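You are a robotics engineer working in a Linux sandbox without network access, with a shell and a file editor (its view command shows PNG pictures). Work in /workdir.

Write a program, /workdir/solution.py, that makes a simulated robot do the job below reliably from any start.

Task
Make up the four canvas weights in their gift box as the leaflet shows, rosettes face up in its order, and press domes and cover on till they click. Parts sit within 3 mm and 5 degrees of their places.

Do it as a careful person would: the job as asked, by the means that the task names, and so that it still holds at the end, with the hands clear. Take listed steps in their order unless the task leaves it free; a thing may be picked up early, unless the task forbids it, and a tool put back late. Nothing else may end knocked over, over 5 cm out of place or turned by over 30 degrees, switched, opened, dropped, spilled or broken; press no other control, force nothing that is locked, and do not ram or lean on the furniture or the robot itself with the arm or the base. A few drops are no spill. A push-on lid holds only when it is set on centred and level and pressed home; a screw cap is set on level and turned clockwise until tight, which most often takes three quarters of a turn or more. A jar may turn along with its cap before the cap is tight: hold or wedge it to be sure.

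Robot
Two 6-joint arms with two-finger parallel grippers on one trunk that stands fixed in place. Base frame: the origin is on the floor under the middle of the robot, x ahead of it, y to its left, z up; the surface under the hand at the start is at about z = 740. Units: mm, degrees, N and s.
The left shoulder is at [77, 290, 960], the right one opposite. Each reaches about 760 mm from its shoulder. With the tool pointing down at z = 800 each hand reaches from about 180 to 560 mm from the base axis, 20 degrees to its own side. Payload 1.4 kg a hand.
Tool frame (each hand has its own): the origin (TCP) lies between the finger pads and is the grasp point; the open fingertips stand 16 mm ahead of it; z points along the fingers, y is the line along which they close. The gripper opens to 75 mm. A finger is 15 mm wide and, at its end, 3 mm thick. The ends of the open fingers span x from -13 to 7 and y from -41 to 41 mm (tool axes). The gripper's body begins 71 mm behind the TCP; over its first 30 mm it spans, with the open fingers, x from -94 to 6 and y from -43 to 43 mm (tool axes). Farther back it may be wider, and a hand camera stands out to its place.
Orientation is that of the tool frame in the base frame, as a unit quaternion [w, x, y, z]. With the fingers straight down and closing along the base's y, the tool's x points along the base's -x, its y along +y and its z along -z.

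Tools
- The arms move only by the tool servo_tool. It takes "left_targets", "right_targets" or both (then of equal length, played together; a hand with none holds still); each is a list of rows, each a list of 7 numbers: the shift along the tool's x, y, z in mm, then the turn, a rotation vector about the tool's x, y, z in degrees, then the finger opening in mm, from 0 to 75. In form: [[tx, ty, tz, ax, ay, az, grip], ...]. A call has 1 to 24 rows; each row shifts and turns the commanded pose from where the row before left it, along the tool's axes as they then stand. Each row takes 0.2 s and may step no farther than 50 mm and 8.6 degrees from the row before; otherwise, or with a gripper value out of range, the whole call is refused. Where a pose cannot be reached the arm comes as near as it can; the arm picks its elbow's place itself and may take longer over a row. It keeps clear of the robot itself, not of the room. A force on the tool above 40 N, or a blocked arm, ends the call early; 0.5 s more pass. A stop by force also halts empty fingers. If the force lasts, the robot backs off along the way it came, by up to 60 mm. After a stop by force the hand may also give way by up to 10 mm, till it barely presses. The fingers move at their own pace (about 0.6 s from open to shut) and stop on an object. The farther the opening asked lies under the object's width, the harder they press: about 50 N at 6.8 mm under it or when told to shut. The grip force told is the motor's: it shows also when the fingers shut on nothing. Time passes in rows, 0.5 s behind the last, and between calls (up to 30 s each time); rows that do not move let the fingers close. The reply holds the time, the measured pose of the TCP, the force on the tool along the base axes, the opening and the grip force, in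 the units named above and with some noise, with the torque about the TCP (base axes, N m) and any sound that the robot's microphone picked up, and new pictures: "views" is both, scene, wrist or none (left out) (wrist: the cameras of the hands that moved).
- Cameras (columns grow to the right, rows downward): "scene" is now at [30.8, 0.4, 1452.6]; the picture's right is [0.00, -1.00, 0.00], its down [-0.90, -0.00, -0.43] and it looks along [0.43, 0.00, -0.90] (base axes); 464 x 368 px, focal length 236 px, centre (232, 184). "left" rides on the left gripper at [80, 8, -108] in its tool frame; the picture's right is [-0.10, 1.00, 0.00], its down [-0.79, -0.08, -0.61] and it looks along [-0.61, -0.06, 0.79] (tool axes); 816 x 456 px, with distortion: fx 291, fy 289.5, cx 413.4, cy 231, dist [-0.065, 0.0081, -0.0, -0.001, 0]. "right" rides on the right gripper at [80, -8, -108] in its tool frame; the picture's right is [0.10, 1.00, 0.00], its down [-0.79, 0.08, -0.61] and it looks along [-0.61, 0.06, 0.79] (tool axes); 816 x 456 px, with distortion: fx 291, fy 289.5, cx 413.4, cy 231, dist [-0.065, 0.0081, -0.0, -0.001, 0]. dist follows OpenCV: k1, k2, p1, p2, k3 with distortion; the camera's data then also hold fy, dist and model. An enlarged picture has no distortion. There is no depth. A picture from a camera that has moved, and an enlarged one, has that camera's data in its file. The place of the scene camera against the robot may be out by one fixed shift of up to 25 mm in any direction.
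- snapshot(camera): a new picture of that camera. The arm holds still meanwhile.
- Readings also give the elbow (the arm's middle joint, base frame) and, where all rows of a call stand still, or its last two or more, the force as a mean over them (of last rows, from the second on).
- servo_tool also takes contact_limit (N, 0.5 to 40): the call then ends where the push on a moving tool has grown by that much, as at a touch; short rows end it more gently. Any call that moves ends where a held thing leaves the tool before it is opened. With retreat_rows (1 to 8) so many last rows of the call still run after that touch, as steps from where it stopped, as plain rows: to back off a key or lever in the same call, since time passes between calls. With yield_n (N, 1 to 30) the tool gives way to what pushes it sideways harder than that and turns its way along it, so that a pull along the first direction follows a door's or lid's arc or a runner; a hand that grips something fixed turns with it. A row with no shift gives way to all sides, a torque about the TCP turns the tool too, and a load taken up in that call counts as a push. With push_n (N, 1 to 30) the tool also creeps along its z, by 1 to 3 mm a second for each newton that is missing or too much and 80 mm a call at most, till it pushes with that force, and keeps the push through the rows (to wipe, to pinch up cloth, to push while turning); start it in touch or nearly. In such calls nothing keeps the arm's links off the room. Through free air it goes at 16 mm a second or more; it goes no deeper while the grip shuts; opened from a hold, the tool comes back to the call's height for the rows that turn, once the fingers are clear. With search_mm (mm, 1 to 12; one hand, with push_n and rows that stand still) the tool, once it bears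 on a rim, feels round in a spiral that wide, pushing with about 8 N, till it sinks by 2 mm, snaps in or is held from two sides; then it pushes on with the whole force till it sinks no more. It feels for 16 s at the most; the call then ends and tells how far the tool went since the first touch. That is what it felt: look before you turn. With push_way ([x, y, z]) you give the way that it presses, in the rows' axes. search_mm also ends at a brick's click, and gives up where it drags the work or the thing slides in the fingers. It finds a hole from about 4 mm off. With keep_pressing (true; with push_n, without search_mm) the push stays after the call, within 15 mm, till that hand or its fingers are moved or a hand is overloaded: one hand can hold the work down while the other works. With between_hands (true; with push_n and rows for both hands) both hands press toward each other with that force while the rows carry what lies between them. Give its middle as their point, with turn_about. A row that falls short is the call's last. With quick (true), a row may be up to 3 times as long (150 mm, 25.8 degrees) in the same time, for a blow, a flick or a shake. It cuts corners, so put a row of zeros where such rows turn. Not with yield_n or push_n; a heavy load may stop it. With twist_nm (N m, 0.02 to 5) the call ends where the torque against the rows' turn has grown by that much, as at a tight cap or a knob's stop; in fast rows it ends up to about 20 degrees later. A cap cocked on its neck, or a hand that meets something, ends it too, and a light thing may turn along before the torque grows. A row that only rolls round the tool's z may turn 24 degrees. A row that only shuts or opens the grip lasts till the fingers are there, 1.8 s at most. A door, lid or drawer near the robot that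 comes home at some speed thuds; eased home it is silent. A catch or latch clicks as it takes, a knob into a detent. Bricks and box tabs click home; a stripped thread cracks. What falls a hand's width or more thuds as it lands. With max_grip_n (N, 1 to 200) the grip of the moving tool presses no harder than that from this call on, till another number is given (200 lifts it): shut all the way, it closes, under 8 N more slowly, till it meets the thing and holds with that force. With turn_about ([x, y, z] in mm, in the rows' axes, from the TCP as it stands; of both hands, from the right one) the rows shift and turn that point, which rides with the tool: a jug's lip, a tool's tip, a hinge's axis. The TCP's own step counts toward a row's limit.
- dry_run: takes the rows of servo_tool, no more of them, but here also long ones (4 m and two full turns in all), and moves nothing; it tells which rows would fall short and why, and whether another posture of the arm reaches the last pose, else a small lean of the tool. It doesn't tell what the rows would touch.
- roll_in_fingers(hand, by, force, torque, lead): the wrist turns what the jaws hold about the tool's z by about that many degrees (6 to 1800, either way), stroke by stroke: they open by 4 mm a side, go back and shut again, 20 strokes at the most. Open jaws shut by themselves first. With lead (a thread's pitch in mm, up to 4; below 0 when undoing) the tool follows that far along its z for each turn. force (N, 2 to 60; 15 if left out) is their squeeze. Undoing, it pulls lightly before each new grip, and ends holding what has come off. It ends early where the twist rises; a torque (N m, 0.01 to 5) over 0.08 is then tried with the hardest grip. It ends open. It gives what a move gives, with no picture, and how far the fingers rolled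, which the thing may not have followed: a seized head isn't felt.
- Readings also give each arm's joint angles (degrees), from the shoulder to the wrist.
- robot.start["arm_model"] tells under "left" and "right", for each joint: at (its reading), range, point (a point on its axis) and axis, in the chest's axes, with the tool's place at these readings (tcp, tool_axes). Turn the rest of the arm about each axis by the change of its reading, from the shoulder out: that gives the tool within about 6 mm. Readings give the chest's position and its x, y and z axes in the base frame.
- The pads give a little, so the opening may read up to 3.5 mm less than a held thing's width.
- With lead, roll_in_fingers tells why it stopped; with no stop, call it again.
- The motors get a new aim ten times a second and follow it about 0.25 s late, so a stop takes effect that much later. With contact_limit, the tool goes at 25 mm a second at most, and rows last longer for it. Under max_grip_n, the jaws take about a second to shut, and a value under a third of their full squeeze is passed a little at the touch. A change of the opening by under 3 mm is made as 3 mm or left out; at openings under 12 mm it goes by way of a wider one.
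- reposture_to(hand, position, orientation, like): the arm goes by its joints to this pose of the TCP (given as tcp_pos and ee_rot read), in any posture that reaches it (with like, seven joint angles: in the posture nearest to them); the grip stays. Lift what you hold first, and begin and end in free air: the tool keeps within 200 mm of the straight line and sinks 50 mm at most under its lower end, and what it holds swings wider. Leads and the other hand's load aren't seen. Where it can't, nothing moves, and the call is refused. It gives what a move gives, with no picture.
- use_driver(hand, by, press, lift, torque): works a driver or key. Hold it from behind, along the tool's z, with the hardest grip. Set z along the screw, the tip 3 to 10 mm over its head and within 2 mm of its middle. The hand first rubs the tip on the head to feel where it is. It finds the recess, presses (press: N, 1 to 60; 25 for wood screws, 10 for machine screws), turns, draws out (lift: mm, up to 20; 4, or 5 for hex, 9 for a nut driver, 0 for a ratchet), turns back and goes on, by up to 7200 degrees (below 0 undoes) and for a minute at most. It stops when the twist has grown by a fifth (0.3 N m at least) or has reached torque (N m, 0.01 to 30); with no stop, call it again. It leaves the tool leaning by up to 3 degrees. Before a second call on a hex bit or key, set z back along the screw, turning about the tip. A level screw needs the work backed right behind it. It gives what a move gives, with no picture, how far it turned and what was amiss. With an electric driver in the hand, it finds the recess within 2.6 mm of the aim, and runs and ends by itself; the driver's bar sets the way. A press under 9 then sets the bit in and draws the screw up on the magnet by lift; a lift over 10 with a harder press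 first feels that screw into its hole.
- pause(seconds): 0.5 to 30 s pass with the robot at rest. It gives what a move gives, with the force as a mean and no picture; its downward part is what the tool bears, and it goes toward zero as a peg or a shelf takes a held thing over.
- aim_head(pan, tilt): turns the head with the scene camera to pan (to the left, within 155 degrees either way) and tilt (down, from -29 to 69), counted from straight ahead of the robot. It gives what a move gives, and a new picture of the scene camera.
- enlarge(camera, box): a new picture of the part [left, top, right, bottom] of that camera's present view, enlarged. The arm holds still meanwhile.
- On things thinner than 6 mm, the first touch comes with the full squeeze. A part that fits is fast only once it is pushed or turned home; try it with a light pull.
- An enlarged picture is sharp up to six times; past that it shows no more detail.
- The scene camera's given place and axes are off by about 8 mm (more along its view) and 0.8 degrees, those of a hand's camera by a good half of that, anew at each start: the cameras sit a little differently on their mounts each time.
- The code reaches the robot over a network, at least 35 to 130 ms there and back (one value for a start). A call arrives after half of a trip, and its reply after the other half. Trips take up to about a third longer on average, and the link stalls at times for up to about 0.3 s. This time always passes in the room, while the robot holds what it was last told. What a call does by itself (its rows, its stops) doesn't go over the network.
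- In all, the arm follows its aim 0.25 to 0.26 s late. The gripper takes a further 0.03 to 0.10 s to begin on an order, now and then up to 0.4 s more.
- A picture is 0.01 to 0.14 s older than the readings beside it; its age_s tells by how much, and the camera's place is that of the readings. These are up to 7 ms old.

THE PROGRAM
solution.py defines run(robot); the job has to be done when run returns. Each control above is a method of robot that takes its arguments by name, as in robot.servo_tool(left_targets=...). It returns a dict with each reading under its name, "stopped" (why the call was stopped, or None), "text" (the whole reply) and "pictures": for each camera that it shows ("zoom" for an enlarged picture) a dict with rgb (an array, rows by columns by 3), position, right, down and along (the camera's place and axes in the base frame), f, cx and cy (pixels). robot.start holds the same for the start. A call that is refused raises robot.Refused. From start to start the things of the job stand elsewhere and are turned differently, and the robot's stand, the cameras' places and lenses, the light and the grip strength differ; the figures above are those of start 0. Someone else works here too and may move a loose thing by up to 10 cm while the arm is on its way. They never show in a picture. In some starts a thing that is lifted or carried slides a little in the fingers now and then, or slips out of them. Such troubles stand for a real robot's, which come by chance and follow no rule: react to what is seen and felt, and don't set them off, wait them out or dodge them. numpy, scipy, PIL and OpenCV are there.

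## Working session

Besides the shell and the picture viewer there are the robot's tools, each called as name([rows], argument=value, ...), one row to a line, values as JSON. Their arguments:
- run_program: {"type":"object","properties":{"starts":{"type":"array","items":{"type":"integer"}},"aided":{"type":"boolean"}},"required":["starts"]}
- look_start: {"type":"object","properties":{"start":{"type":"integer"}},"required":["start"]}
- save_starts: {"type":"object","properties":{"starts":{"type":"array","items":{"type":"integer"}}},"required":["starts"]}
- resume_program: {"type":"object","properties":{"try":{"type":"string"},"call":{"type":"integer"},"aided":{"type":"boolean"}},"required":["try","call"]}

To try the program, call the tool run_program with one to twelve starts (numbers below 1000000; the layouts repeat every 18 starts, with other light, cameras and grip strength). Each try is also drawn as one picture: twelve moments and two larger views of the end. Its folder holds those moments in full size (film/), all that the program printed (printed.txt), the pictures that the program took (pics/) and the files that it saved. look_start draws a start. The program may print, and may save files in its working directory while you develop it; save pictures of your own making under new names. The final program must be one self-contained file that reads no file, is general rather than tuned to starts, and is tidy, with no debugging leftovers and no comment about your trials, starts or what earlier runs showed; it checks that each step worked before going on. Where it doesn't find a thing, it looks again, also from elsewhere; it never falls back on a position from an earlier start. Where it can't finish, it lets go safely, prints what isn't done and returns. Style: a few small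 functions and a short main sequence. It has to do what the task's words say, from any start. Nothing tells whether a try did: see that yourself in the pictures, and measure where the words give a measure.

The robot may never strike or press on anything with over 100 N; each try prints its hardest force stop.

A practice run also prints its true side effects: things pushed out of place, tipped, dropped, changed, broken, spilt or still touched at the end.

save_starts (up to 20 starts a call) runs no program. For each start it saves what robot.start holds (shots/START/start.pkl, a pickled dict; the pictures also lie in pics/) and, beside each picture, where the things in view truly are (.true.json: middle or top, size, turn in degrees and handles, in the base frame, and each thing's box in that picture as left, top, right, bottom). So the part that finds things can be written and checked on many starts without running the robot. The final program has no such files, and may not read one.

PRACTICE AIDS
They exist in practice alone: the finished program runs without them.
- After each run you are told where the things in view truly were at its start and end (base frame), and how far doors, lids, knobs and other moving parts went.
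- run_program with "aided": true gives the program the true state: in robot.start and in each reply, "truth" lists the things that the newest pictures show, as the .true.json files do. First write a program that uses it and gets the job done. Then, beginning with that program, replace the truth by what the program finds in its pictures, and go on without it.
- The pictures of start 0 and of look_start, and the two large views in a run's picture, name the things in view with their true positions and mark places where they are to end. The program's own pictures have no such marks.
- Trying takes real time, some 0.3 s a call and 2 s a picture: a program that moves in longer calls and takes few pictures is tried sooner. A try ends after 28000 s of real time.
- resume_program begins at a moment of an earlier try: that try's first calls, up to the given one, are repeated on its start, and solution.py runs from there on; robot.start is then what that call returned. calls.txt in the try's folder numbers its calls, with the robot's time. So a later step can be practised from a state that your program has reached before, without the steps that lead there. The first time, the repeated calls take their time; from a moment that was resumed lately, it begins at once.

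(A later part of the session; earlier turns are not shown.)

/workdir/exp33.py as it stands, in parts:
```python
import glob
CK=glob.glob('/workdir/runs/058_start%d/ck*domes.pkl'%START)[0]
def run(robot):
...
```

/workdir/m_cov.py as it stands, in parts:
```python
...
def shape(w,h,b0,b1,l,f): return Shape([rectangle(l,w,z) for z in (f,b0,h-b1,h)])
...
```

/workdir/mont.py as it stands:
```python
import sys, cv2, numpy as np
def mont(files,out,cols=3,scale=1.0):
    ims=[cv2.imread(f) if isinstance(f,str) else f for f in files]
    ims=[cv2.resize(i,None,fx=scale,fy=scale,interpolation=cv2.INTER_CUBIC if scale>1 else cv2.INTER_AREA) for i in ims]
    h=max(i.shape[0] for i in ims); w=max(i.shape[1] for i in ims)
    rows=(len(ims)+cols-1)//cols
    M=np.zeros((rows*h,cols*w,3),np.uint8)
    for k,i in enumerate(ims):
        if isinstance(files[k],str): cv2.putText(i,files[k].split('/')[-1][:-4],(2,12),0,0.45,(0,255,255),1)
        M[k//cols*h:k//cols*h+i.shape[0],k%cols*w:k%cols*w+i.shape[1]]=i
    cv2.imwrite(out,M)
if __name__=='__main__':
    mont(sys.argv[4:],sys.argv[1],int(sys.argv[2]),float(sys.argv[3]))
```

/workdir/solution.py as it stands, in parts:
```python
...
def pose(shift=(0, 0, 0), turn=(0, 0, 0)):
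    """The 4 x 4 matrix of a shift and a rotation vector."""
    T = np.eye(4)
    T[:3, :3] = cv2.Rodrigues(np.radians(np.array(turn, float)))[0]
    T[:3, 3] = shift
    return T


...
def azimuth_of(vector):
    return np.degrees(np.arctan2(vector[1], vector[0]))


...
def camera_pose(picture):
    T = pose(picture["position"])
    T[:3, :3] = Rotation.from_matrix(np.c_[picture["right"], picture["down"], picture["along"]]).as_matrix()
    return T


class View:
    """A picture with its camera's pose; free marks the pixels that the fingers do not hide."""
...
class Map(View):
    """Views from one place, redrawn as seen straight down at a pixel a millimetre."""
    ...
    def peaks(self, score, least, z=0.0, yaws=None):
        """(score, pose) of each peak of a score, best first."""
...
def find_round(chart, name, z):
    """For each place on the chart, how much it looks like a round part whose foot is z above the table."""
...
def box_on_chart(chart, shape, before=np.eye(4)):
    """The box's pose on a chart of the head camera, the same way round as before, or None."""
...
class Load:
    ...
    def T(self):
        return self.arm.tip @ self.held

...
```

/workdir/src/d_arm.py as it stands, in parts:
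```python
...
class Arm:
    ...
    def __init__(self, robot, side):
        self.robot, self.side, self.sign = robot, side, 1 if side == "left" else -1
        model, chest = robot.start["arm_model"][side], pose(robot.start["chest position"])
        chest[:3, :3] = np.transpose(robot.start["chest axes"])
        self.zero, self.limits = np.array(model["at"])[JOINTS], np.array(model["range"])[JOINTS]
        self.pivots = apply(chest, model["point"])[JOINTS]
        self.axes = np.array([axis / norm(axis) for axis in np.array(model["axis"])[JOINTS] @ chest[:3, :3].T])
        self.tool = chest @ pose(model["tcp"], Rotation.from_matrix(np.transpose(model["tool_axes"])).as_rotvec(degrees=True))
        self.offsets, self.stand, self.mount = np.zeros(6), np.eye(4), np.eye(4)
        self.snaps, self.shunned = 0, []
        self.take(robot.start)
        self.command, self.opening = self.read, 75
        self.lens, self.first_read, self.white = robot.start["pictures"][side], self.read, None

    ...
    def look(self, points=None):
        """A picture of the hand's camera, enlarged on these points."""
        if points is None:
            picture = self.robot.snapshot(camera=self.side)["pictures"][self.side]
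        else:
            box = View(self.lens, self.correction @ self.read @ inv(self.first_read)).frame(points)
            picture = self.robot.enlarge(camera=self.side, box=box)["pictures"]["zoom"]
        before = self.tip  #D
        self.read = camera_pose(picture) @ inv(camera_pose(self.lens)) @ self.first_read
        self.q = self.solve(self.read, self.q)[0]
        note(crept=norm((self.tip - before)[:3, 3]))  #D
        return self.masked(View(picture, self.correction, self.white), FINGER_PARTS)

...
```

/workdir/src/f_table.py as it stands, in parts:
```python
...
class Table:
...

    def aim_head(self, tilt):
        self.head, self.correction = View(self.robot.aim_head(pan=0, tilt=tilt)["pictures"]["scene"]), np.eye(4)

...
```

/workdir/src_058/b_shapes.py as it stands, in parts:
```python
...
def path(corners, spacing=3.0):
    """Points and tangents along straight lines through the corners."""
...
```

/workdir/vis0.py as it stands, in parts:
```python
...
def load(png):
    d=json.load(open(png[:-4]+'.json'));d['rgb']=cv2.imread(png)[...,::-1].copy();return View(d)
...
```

View /tmp/m.jpg

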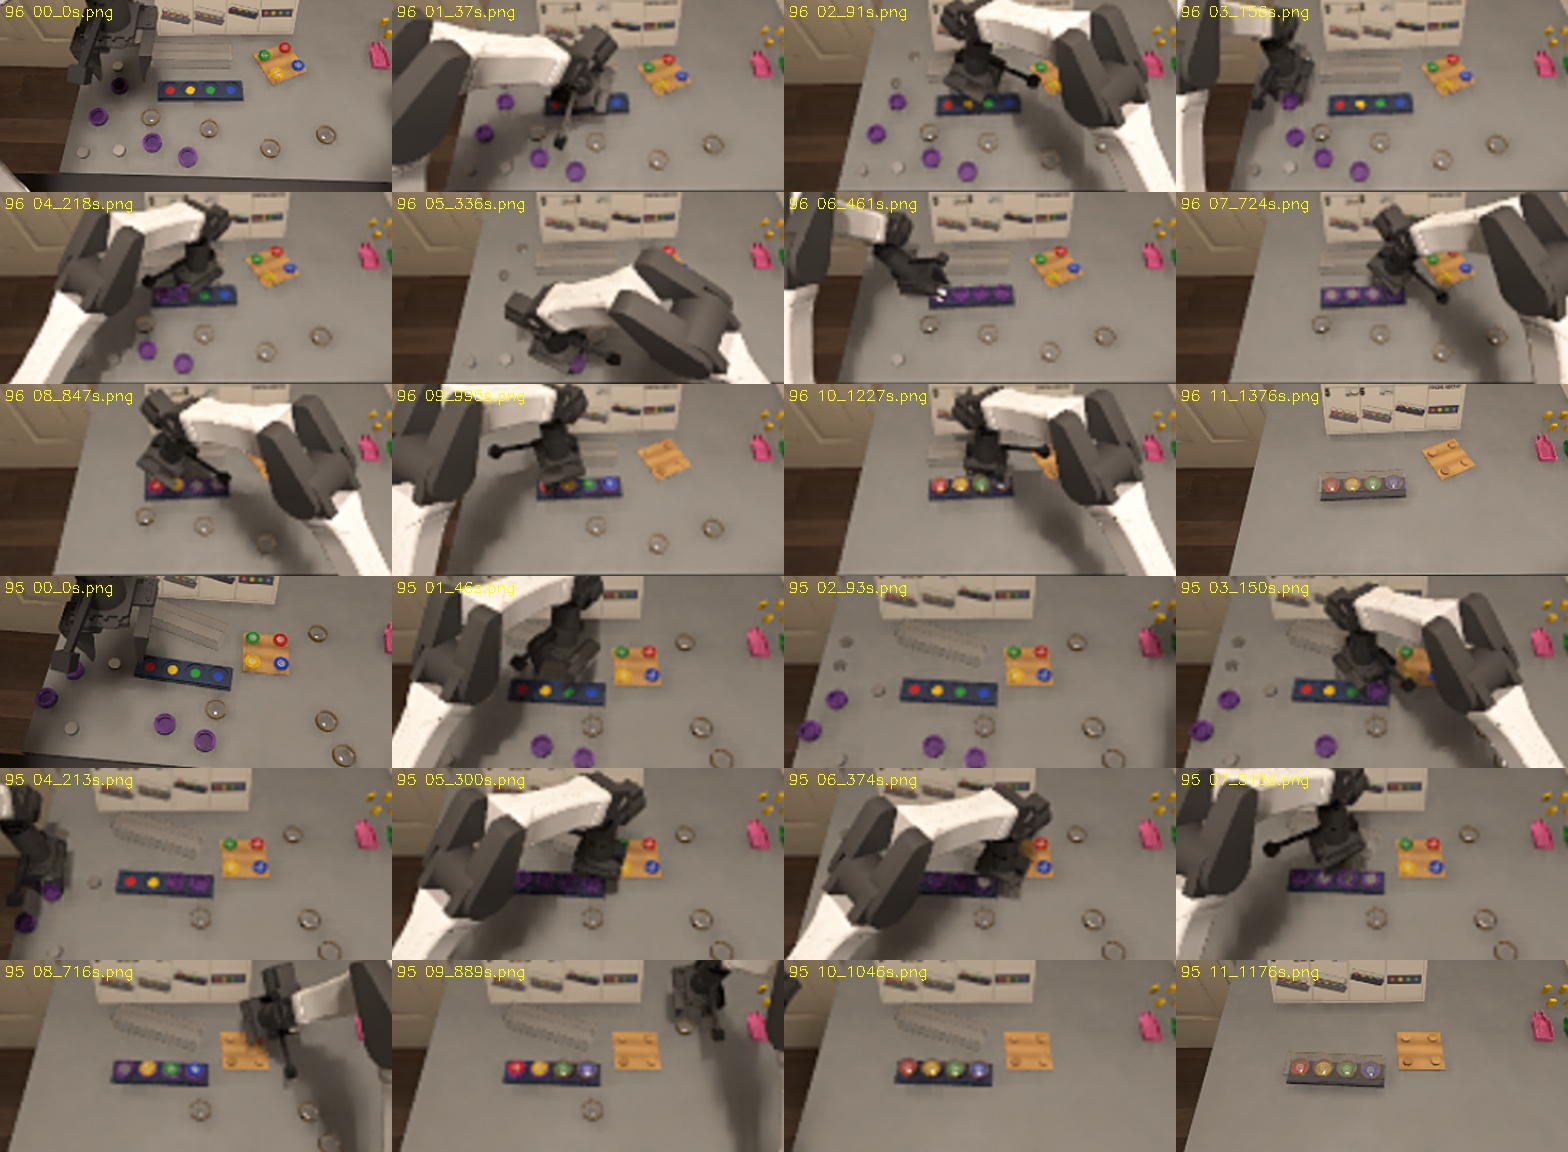

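```bash
cd /workdir; cat > /tmp/seq.py <<'E'
import sys,json,glob,cv2,re,numpy as np
sys.path.insert(0,'/workdir')
from mont import mont
run,t0,t1=sys.argv[1],float(sys.argv[2]),float(sys.argv[3]); out=sys.argv[4]; cols=int(sys.argv[5]); w=int(sys.argv[6]); every=int(sys.argv[7]) if len(sys.argv)>7 else 1
calls=[l.split() for l in open(f'/workdir/runs/{run}/calls.txt')]
pics=sorted([f for f in glob.glob(f'/workdir/runs/{run}/pics/*.png') if not f.split('/')[-1].startswith('000_')],key=lambda f:int(f.split('/')[-1].split('_')[0]))
pc=[c for c in calls if c[3] in('enlarge','aim_head','snapshot')]
print(len(pics),len(pc))
ims=[]
for f,c in zip(pics,pc):
    t=float(c[1])
    if t0<=t<=t1:
        d=json.load(open(f[:-3]+'json'))
        head=d['position'][2]>1300
        if head and len(sys.argv)<=8: continue
        im=cv2.imread(f); s=min(w/im.shape[1],w*0.56/im.shape[0]); im=cv2.resize(im,None,fx=s,fy=s,interpolation=cv2.INTER_AREA)
        cv2.putText(im,f"{f.split('/')[-1][:-9]} {t:.0f}s",(3,12),0,0.42,(0,255,255),1); ims.append(im)
ims=ims[::every]
print(len(ims)); mont(ims,out,cols,1.0)
E
python3 /tmp/seq.py 061_start96 205 440 /tmp/m.jpg 7 250; grep -v -E "^[0-9]+ [0-9.]+ s [a-z_]+$" runs/061_start*/calls.txt | head -40
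```

```text
204 204
32
```

View /tmp/m.jpg

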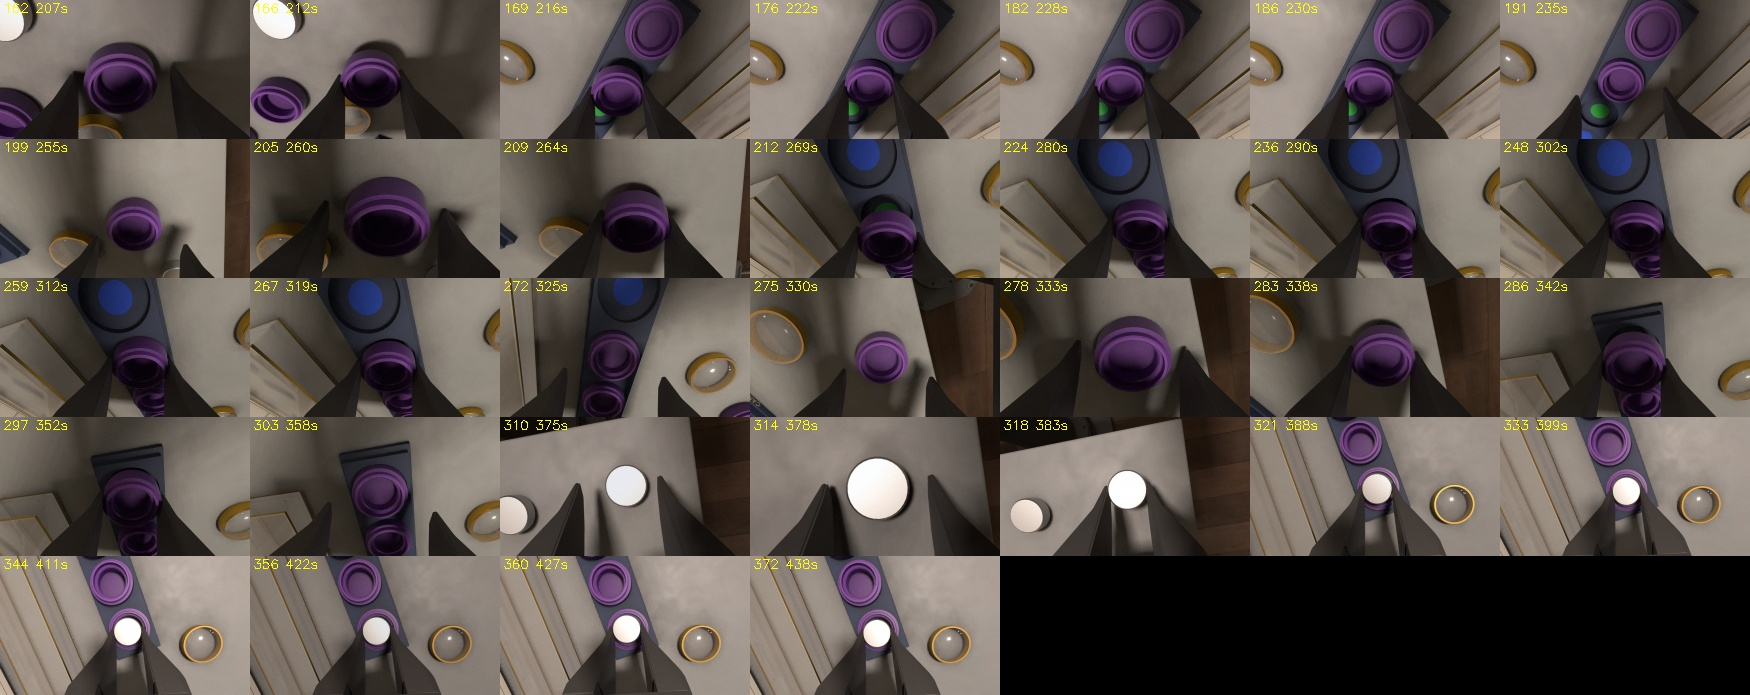

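```bash
cd /workdir; cat > /tmp/trk.py <<'E'
import sys,json,glob,cv2,numpy as np
sys.path.insert(0,'/workdir')
import solution as S
run=sys.argv[1]
calls=[l.split() for l in open(f'/workdir/runs/{run}/calls.txt')]
pics=sorted([f for f in glob.glob(f'/workdir/runs/{run}/pics/*.png') if not f.split('/')[-1].startswith('000_')],key=lambda f:int(f.split('/')[-1].split('_')[0]))
pc=[c for c in calls if c[3] in('enlarge','aim_head','snapshot')]
group=[]
def load(f):
    d=json.load(open(f[:-3]+'json')); d['rgb']=cv2.imread(f)[...,::-1]; return d
items=[(f,float(c[1]),json.load(open(f[:-3]+'json'))['position'][2]>1300 and c[3]=='enlarge') for f,c in zip(pics,pc)]
i=0
while i<len(items):
    if all(h for _,_,h in items[i:i+8]) and len(items[i:i+8])==8 and items[i+7][1]-items[i][1]<3:
        chart=S.Map([S.View(load(f)) for f,_,_ in items[i:i+8]],(150,-550),(790,550))
        b=S.box_on_chart(chart,S.BOX,S.pose(turn=(0,0,90)))
        print(run,'survey at',items[i][1],items[i][0].split('/')[-1], None if b is None else (b[:3,3].round(),round(S.azimuth_of(b[:3,0]),1)))
        i+=8
    else: i+=1
E
for s in $(seq 89 100); do python3 /tmp/trk.py 061_start$s & done 2>&1 | sort -s -k1,1; wait
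```

```text
061_start100 survey at 12.7 008_zoom.png (array([403.,  -9., 739.]), np.float64(93.2))
061_start100 survey at 100.8 074_zoom.png (array([403.,  -9., 739.]), np.float64(93.2))
061_start100 survey at 1095.4 838_zoom.png (array([403., -10., 747.]), np.float64(93.2))
061_start89 survey at 11.8 007_zoom.png (array([398., 115., 751.]), np.float64(55.1))
061_start89 survey at 91.1 066_zoom.png (array([398., 115., 751.]), np.float64(55.1))
061_start90 survey at 12.3 008_zoom.png (array([366.,  17., 777.]), np.float64(87.9))
061_start90 survey at 94.7 071_zoom.png (array([366.,  17., 777.]), np.float64(87.9))
061_start90 survey at 257.5 206_zoom.png (array([366.,  17., 777.]), np.float64(87.8))
061_start91 survey at 11.9 008_zoom.png (array([530., -90., 772.]), np.float64(92.5))
061_start91 survey at 81.2 059_zoom.png (array([530., -90., 772.]), np.float64(92.4))
061_start92 survey at 12.4 008_zoom.png (array([472., -33., 756.]), np.float64(93.9))
061_start92 survey at 109.0 077_zoom.png (array([472., -33., 756.]), np.float64(93.9))
061_start92 survey at 433.9 338_zoom.png (array([473., -33., 756.]), np.float64(93.9))
061_start93 survey at 11.9 007_zoom.png (array([463.,  76., 743.]), np.float64(89.8))
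061_start93 survey at 94.1 068_zoom.png (array([463.,  76., 743.]), np.float64(89.8))
061_start93 survey at 896.2 771_zoom.png (array([466.,  76., 746.]), np.float64(89.6))
061_start93 survey at 1087.6 901_zoom.png (array([470.,  76., 743.]), np.float64(89.6))
061_start93 survey at 1146.4 935_zoom.png (array([470.,  76., 743.]), np.float64(89.6))
061_start94 survey at 12.1 008_zoom.png (array([498., 147., 748.]), np.float64(88.1))
061_start94 survey at 87.0 062_zoom.png (array([498., 147., 748.]), np.float64(88.1))
061_start95 survey at 11.7 007_zoom.png (array([420.,  78., 746.]), np.float64(86.4))
061_start95 survey at 96.9 070_zoom.png (array([420.,  78., 746.]), np.float64(86.4))
061_start96 survey at 12.0 008_zoom.png (array([442.,   7., 766.]), np.float64(92.3))
061_start96 survey at 102.6 074_zoom.png (array([442.,   7., 766.]), np.float64(92.3))
061_start96 survey at 131.6 091_zoom.png (array([442.,   7., 766.]), np.float64(92.3))
061_start96 survey at 481.8 403_zoom.png (array([441.,  26., 766.]), np.float64(93.1))
061_start97 survey at 11.6 008_zoom.png (array([482.,  65., 745.]), np.float64(84.8))
061_start97 survey at 85.0 062_zoom.png (array([495., 122., 744.]), np.float64(84.8))
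061_start97 survey at 88.0 071_zoom.png (array([495., 122., 744.]), np.float64(84.8))
061_start97 survey at 159.6 124_zoom.png (array([495., 122., 745.]), np.float64(84.8))
061_start98 survey at 12.7 008_zoom.png (array([476., 124., 755.]), np.float64(84.9))
061_start98 survey at 87.0 062_zoom.png (array([476., 124., 755.]), np.float64(84.9))
061_start98 survey at 270.8 222_zoom.png (array([475., 124., 755.]), np.float64(84.8))
061_start98 survey at 1040.4 808_zoom.png (array([472., 125., 766.]), np.float64(84.0))
061_start99 survey at 13.1 008_zoom.png (array([446., 108., 738.]), np.float64(93.4))
061_start99 survey at 97.8 070_zoom.png (array([446., 108., 738.]), np.float64(93.5))
```

```bash
cd /workdir; cat > /tmp/pre.py <<'E'
import sys,json,glob,cv2,numpy as np
sys.path.insert(0,'/workdir')
from mont import mont
ims=[]
for spec in sys.argv[2:]:
    s,t=spec.split(':'); t=float(t); run='061_start'+s
    calls=[l.split() for l in open(f'/workdir/runs/{run}/calls.txt')]
    pics=sorted([f for f in glob.glob(f'/workdir/runs/{run}/pics/*.png') if not f.split('/')[-1].startswith('000_')],key=lambda f:int(f.split('/')[-1].split('_')[0]))
    pc=[c for c in calls if c[3] in('enlarge','aim_head','snapshot')]
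    hand=[(f,float(c[1])) for f,c in zip(pics,pc) if json.load(open(f[:-3]+'json'))['position'][2]<1300]
    sel=[h for h in hand if h[1]<t][-4:]+[h for h in hand if h[1]>t][:2]
    for f,tt in sel:
        im=cv2.imread(f); im=cv2.resize(im,(300,168),interpolation=cv2.INTER_AREA)
        cv2.putText(im,f"{s}: {f.split('/')[-1][:-9]} {tt:.0f}s",(3,12),0,0.45,(0,255,255) if tt<t else (0,255,0),1); ims.append(im)
mont(ims,sys.argv[1],6,1.0)
E
python3 /tmp/pre.py /tmp/m.jpg 90:257.5 92:433.9 93:896.2 93:1087.6 93:1146.4; python3 /tmp/pre.py /tmp/m2.jpg 96:131.6 96:481.8 98:270.8 98:1040.4 100:1095.4
```

```text
(no output)
```

View /tmp/m.jpg

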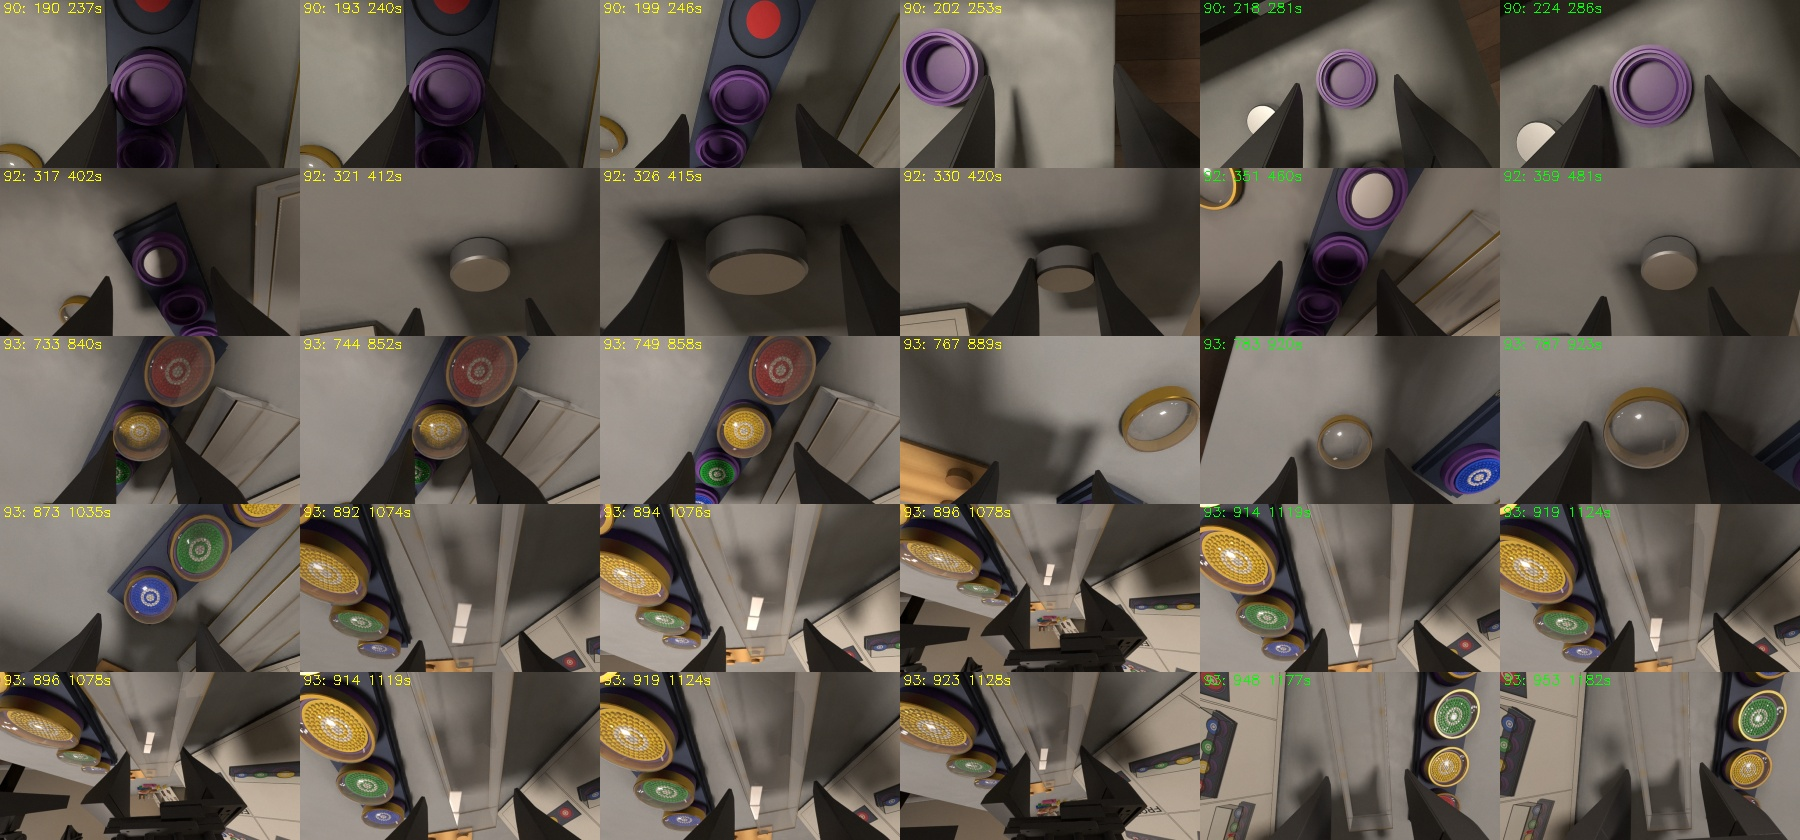

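View /tmp/m2.jpg

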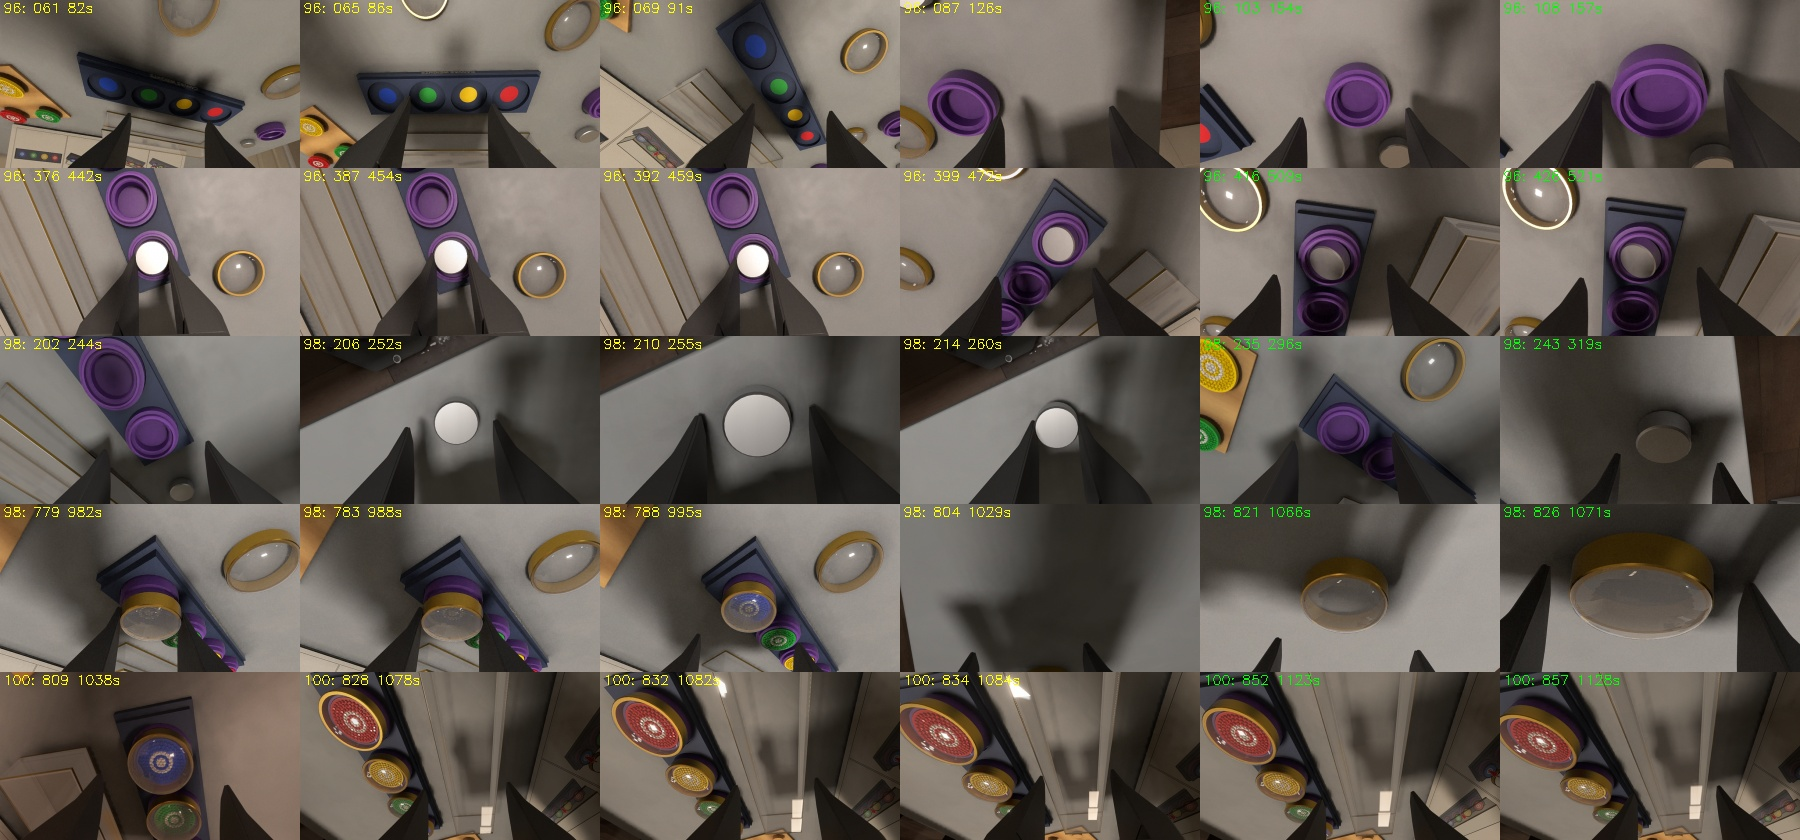

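```bash
cd /workdir; cat > /tmp/tips.py <<'E'
import sys,json,glob,numpy as np
sys.path.insert(0,'/workdir')
import solution as S
from scipy.spatial.transform import Rotation as R
run,t0,t1=sys.argv[1],float(sys.argv[2]),float(sys.argv[3])
def mount(s):
    m=np.eye(4); m[:3,3]=(80,8*s,-108); m[:3,:3]=R.from_matrix(np.c_[(-.10*s,1,0),(-.79,-.08*s,-.61),(-.61,-.06*s,.79)]).as_matrix(); return m
calls=[l.split() for l in open(f'/workdir/runs/{run}/calls.txt')]
pics=sorted([f for f in glob.glob(f'/workdir/runs/{run}/pics/*.png') if not f.split('/')[-1].startswith('000_')],key=lambda f:int(f.split('/')[-1].split('_')[0]))
pc=[c for c in calls if c[3] in('enlarge','aim_head','snapshot')]
for f,c in zip(pics,pc):
    d=json.load(open(f[:-3]+'json'))
    if t0<=float(c[1])<=t1 and d['position'][2]<1300:
        print(f.split('/')[-1][:-9],'call',c[0],c[1],'camera',np.round(d['position'],1))
E
python3 /tmp/tips.py 061_start96 210 530; echo; awk '$2>1070 && $2<1090' runs/061_start93/calls.txt | head -20; echo; awk '$2>1115 && $2<1147' runs/061_start93/calls.txt | head -24; echo; awk '$2>1076 && $2<1096' runs/061_start100/calls.txt | head -20
```

```text
166 call 142 211.6 camera [284.8 268.7 880.8]
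169 call 145 216.2 camera [377.2  96.6 901. ]
176 call 151 222.0 camera [378.9  98.  884.7]
182 call 157 227.7 camera [379.6  98.6 885. ]
186 call 160 230.2 camera [379.9  98.1 885.5]
191 call 165 235.2 camera [380.3 101.3 916.4]
199 call 172 255.1 camera [237.3  28.8 890. ]
205 call 177 259.8 camera [239.8  28.5 857.2]
209 call 181 264.3 camera [240.2  27.8 870.2]
212 call 184 268.7 camera [ 399.5 -117.7  889. ]
224 call 195 279.6 camera [ 399.6 -120.2  868.4]
236 call 206 290.5 camera [ 401.3 -119.5  872.7]
248 call 217 301.7 camera [ 402.1 -120.   869.3]
259 call 228 312.5 camera [ 400.2 -120.7  870.5]
267 call 235 319.2 camera [ 401.1 -119.3  870.5]
272 call 240 325.3 camera [ 448.4 -102.4  917.8]
275 call 243 330.1 camera [210.  -41.9 909.2]
278 call 246 332.9 camera [212.1 -44.3 873.8]
283 call 250 337.7 camera [212.9 -44.7 888. ]
286 call 253 341.5 camera [ 420.6 -161.7  902.5]
297 call 264 352.5 camera [ 419.8 -158.5  887.9]
303 call 269 357.9 camera [ 421.6 -160.8  916.4]
310 call 275 374.9 camera [234.9 300.6 911.8]
314 call 279 378.3 camera [234.3 302.5 887.9]
318 call 283 382.8 camera [232.9 303.  900.4]
321 call 286 388.2 camera [413.6  96.5 928.8]
333 call 297 399.4 camera [409.3  80.4 920.4]
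344 call 308 410.9 camera [409.2  80.4 919.6]
356 call 319 422.4 camera [408.4  80.  919.9]
360 call 323 426.7 camera [407.8  80.3 921.6]
372 call 334 437.9 camera [409.1  80.  919.8]
376 call 338 442.3 camera [408.2  79.8 920.4]
387 call 349 453.9 camera [408.6  80.1 921.4]
392 call 354 459.3 camera [409.2  79.3 919.4]
399 call 360 472.2 camera [371.2 145.9 913.7]
416 call 376 509.1 camera [407.3 185.6 911.5]
426 call 386 520.6 camera [404.4 185.2 916.7]

836 1070.6 s servo_tool
837 1073.5 s servo_tool
838 1074.3 s reposture_to
839 1074.3 s enlarge
840 1076.4 s servo_tool
841 1076.5 s enlarge
842 1078.0 s servo_tool
843 1078.0 s enlarge
844 1083.6 s servo_tool
845 1086.8 s servo_tool
846 1087.6 s reposture_to
847 1087.6 s enlarge
848 1087.7 s enlarge
849 1087.8 s enlarge
850 1087.8 s enlarge
851 1087.9 s enlarge
852 1087.9 s enlarge
853 1088.0 s enlarge
854 1088.1 s enlarge

858 1118.2 s servo_tool
859 1118.9 s reposture_to
860 1119.1 s enlarge
861 1121.1 s servo_tool
862 1122.2 s servo_tool
863 1123.1 s servo_tool
864 1124.1 s servo_tool
865 1124.2 s enlarge
866 1125.7 s servo_tool
867 1126.7 s servo_tool
868 1127.6 s servo_tool
869 1127.7 s enlarge
870 1128.6 s reposture_to
871 1130.4 s servo_tool
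872 1131.6 s servo_tool
873 1133.7 s servo_tool
874 1134.4 s reposture_to
875 1135.2 s servo_tool
876 1136.6 s servo_tool
877 1142.2 s servo_tool
878 1145.5 s servo_tool
879 1146.3 s reposture_to
880 1146.4 s enlarge
881 1146.4 s enlarge

771 1077.2 s servo_tool
772 1078.0 s reposture_to
773 1078.2 s enlarge
774 1080.1 s servo_tool
775 1081.1 s servo_tool
776 1082.2 s servo_tool
777 1082.3 s enlarge
778 1084.1 s servo_tool
779 1084.3 s enlarge
780 1090.0 s servo_tool
781 1094.4 s servo_tool
782 1095.3 s reposture_to
783 1095.4 s enlarge
784 1095.6 s enlarge
785 1095.7 s enlarge
786 1095.9 s enlarge
```

```bash
cd /workdir; awk '$1>=350 && $1<=364' runs/061_start96/calls.txt; python3 - <<'E'
import cv2,glob,sys
sys.path.insert(0,'/workdir')
from mont import mont
R='/workdir/runs/061_start96/'
ims=[]
for n in ('04_218s','05_336s','06_461s'):
    i=cv2.imread(R+f'film/{n}.png'); c=cv2.resize(i[150:234,230:380],(600,336),interpolation=cv2.INTER_CUBIC); cv2.putText(c,n,(4,20),0,0.7,(0,255,255),2); ims.append(c)
for n in ('191','272','303','321','392','399'):
    c=cv2.resize(cv2.imread(R+f'pics/{n}_zoom.png'),(600,336),interpolation=cv2.INTER_AREA); cv2.putText(c,n,(4,20),0,0.7,(0,255,255),2); ims.append(c)
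mont(ims,'/tmp/m.jpg',3,1.0)
E
```

```text
350 456.1 s servo_tool
351 457.1 s servo_tool
352 458.1 s servo_tool
353 459.2 s servo_tool
354 459.3 s enlarge
355 461.3 s servo_tool
356 462.7 s servo_tool
357 468.3 s servo_tool
358 471.3 s servo_tool
359 472.1 s reposture_to
360 472.2 s enlarge
361 479.9 s servo_tool
362 480.9 s servo_tool
363 481.7 s reposture_to
364 481.8 s enlarge
```

View /tmp/m.jpg

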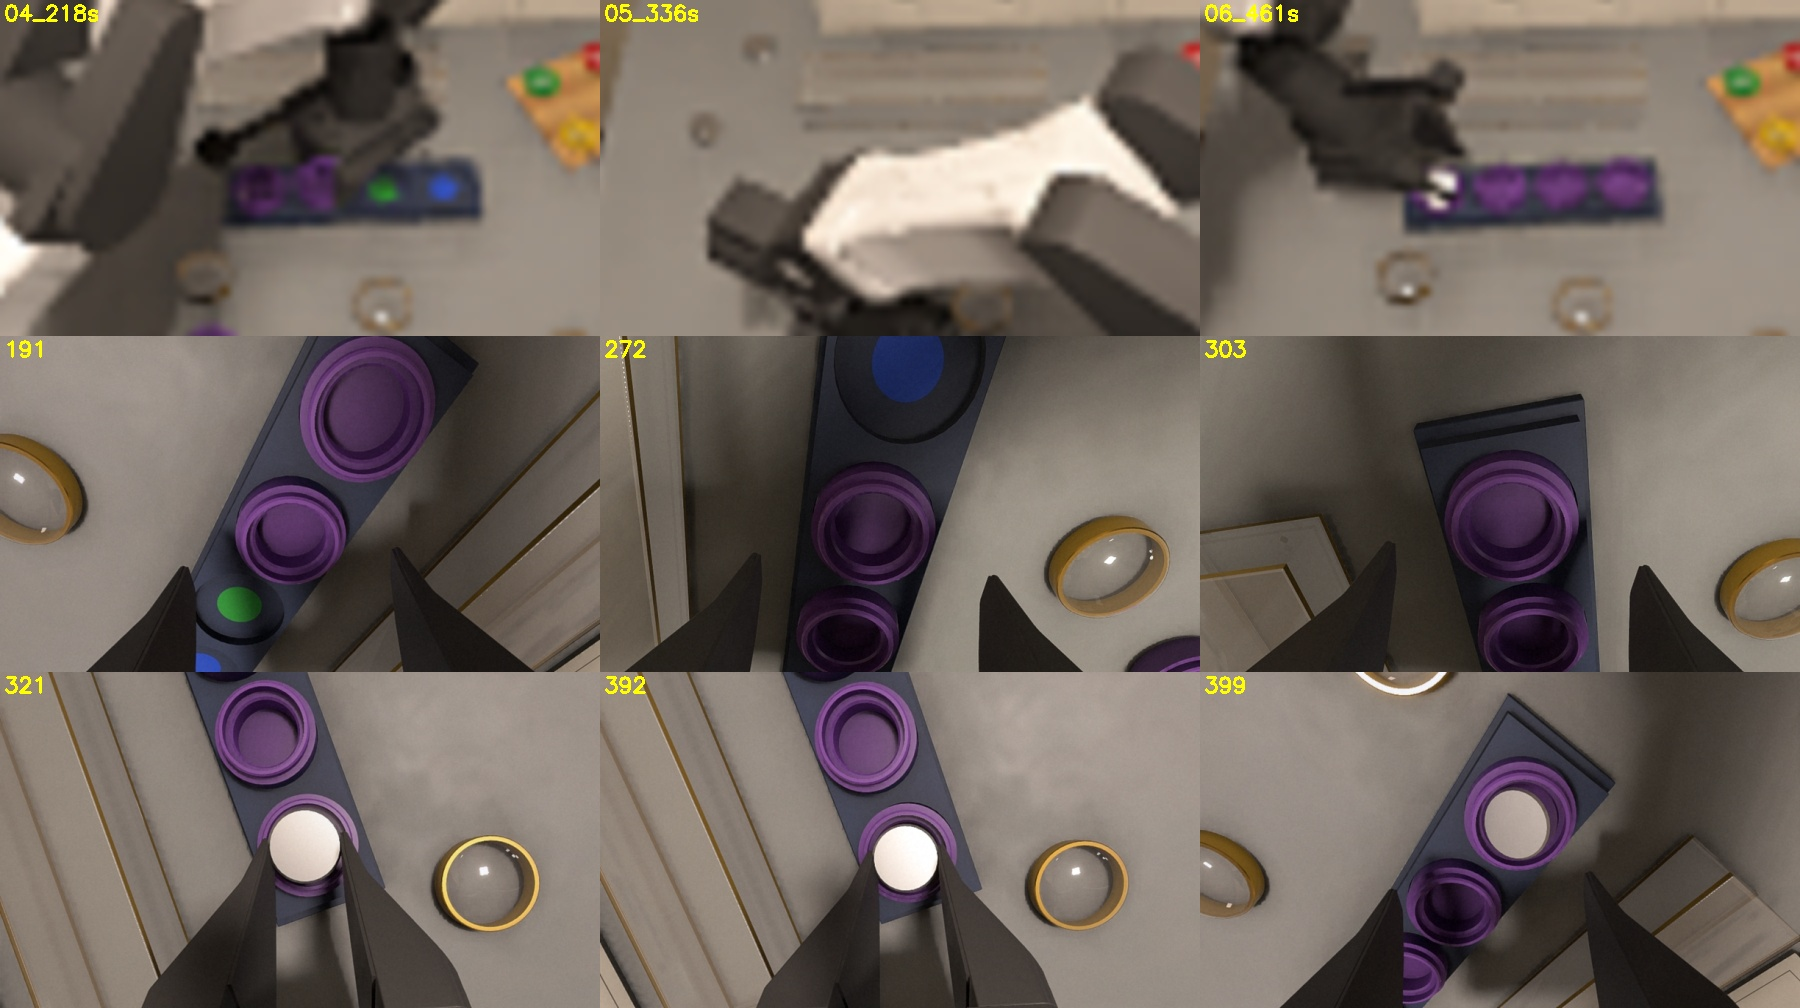

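```bash
cd /workdir; cat > /tmp/bp.py <<'E'
import sys,json,cv2,numpy as np
sys.path.insert(0,'/workdir')
import solution as S
def at(n,px,z):
    d=json.load(open(f'/workdir/runs/061_start96/pics/{n}_zoom.json')); T=S.camera_pose(d)
    u,v=np.array(px)*816/600
    r=T[:3,:3]@[(u-d['cx'])/d['f'],(v-d['cy'])/d.get('fy',d['f']),1]
    return T[:3,3]+r*(z-T[2,3])/r[2]
for n,k,s,dm in (('191',2,(291,195),(25,152)),('272',3,(273,189),(508,229)),('303',4,(312,185),(580,250)),('321',2,(265,62),(488,210)),('392',2,(266,64),(478,213)),('399',1,(320,140),(10,200))):
    a,b=at(n,s,766),at(n,dm,748)
    print(n,'shell',k,a.round(),'-> box middle y',round(a[1]-(84,28,-28,-84)[k-1]),' dome',b.round(),' dome y - box y',round(b[1]-a[1]+(84,28,-28,-84)[k-1]))
import glob
for first in (91,403):
    ps=[]
    for i in range(first,first+8):
        f=f'/workdir/runs/061_start96/pics/{i:03d}_zoom'; d=json.load(open(f+'.json')); d['rgb']=cv2.imread(f+'.png')[...,::-1]; ps.append(S.View(d))
    chart=S.Map(ps,(150,-550),(790,550)); b=S.box_on_chart(chart,S.BOX,S.pose(turn=(0,0,90)))
    print(first,[ (T[:2,3]-b[:2,3]).round() for _,T in chart.peaks(S.find_round(chart,'dome',0),0.45)])
E
python3 /tmp/bp.py
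```

```text
191 shell 2 [431.  28. 766.] -> box middle y 0  dome [324. -23. 748.]  dome y - box y -24
272 shell 3 [423. -28. 766.] -> box middle y 0  dome [302. -18. 748.]  dome y - box y -18
303 shell 4 [426. -81. 766.] -> box middle y 3  dome [306. -11. 748.]  dome y - box y -14
321 shell 2 [429.  35. 766.] -> box middle y 7  dome [348. 135. 748.]  dome y - box y 129
392 shell 2 [429.  33. 766.] -> box middle y 5  dome [350. 135. 748.]  dome y - box y 131
399 shell 1 [424. 105. 766.] -> box middle y 21  dome [321. -22. 748.]  dome y - box y -43
91 [array([-101.,  -27.]), array([-150., -187.]), array([-72., 134.]), array([-107., -339.]), array([ 144., -192.]), array([ 111., -289.]), array([ 176., -260.]), array([  78., -223.])]
403 [array([-100.,  -46.]), array([-149., -206.]), array([-71., 115.]), array([-106., -358.]), array([ 145., -211.]), array([ 112., -308.]), array([ 177., -279.]), array([  79., -242.])]
```

```bash
cd /workdir; cp solution.py /workdir/tmp/final_061.py; cmp solution.py runs/061_start96/solution.py && echo same; cat > solution.py <<'E'
def run(robot):
    box = [190, 130, 270, 190]
    def show(tag, r):
        print(tag, {k: r[k] for k in r if k.startswith("left") or k in ("time", "heard", "stopped")})
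    r = robot.pause(seconds=0.5)
    show("before", r)
    robot.enlarge(camera="scene", box=box)
    robot.snapshot(camera="left")
    r = robot.servo_tool(left_targets=[[0.0] * 6 + [r["left_grip_width"] + 10]], max_grip_n=200)
    show("opened", r)
    robot.enlarge(camera="scene", box=box)
    robot.snapshot(camera="left")
E
```

```text
same
```

resume_program(try="061_start96", call=354)

```text
start 96: the program ran to its end; ended at 462 s after 6 calls; force stops 0; side effects: none; picture: runs/062_start96/film.png
truly, at the start (base frame, mm): gift box base middle [430.0, 9.0, 748.0], turned -88.0 degrees; weight shell middle [275.0, 127.0, 750.0], turned 88.0 degrees; steel slug middle [245.0, 297.0, 746.0], turned -152.0 degrees; rosette disc middle [579.0, -238.0, 757.0], turned -65.0 degrees; weight shell middle [342.0, 277.0, 750.0], turned 23.0 degrees; steel slug middle [252.0, 208.0, 746.0], turned -7.0 degrees; rosette disc middle [486.0, -205.0, 757.0], turned -65.0 degrees; weight shell middle [240.0, 36.0, 750.0], turned 169.0 degrees; steel slug middle [603.0, 208.0, 746.0], turned -164.0 degrees; rosette disc middle [549.0, -175.0, 757.0], turned -65.0 degrees; weight shell middle [438.0, 235.0, 750.0], turned 105.0 degrees; steel slug middle [505.0, 250.0, 746.0], turned -10.0 degrees; rosette disc middle [516.0, -268.0, 757.0], turned -65.0 degrees; gold-rimmed dome middle [270.0, -171.0, 749.0], turned -80.0 degrees; gold-rimmed dome middle [346.0, 139.0, 749.0], turned -9.0 degrees; gold-rimmed dome middle [318.0, -16.0, 749.0], turned -17.0 degrees
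truly, at the end (base frame, mm): gift box base middle [430.0, 25.0, 748.0], turned -87.0 degrees; weight shell middle [431.0, -3.0, 760.0], turned 90.0 degrees; steel slug middle [426.0, 109.0, 765.0], turned -74.0 degrees; rosette disc middle [579.0, -238.0, 757.0], turned -65.0 degrees; weight shell middle [429.0, 53.0, 760.0], turned 21.0 degrees; steel slug middle [252.0, 208.0, 746.0], turned -7.0 degrees; rosette disc middle [486.0, -205.0, 757.0], turned -65.0 degrees; weight shell middle [434.0, -59.0, 760.0], turned -175.0 degrees; steel slug middle [603.0, 208.0, 746.0], turned -164.0 degrees; rosette disc middle [549.0, -175.0, 757.0], turned -65.0 degrees; weight shell middle [426.0, 109.0, 760.0], turned 96.0 degrees; rosette disc middle [516.0, -268.0, 757.0], turned -65.0 degrees; gold-rimmed dome middle [270.0, -171.0, 749.0], turned -80.0 degrees; gold-rimmed dome middle [346.0, 139.0, 749.0], turned -9.0 degrees; gold-rimmed dome middle [318.0, -16.0, 749.0], turned -17.0 degrees; gold-rimmed dome middle [310.0, -317.0, 749.0], turned -96.0 degrees
before {'stopped': None, 'time': 460.4, 'left_tcp_pos': [427.4, 96.6, 787.4], 'left_ee_rot': [-0.171, -0.597, 0.766, -0.163], 'left_force': [1.3, -0.2, -1.5], 'left_mean force': [1.14, -0.28, -0.81], 'left_torque': [-0.04, 0.01, -0.02], 'left_grip_width': 28.8, 'left_gripper_force': 17.3, 'left_joint angles': [13.0, 43.7, 0.0, 99.9, 34.1, 62.7, 89.5], 'left_elbow': [257.0, 253.9, 1151.1]}
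opened {'stopped': None, 'time': 461.6, 'left_tcp_pos': [429.1, 95.0, 788.7], 'left_ee_rot': [-0.173, -0.596, 0.765, -0.171], 'left_force': [0.6, 0.2, -0.4], 'left_mean force': [1.11, -0.03, -0.28], 'left_torque': [-0.04, 0.06, -0.01], 'left_grip_width': 39.2, 'left_gripper_force': 0.1, 'left_joint angles': [12.9, 43.7, 0.0, 100.0, 33.3, 61.9, 89.4], 'left_elbow': [256.9, 255.0, 1151.0], "left joints allow a turn about the tool's z of": [210.0, -20.0]}
```

```bash
cd /workdir; cp tmp/final_061.py solution.py; md5sum solution.py; ls runs/062_start96/pics/*.png | tail -8; python3 - <<'E'
import cv2,glob,sys
sys.path.insert(0,'/workdir')
from mont import mont
fs=sorted(glob.glob('/workdir/runs/062_start96/pics/*.png'))[-4:]
ims=[]
for f in (fs[0],fs[2],fs[1],fs[3]):
    i=cv2.imread(f); i=cv2.resize(i,None,fx=816/i.shape[1],fy=816/i.shape[1],interpolation=cv2.INTER_CUBIC); cv2.putText(i,f.split('/')[-1],(4,20),0,0.7,(0,255,255),2); ims.append(i)
mont(ims,'/tmp/m.jpg',2,1.0)
E
```

```text
72210e1f81ae5820cb382d080f5c148e  solution.py
runs/062_start96/pics/393_zoom.png
runs/062_start96/pics/395_zoom.png
runs/062_start96/pics/396_left.png
runs/062_start96/pics/399_zoom.png
runs/062_start96/pics/400_left.png
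```

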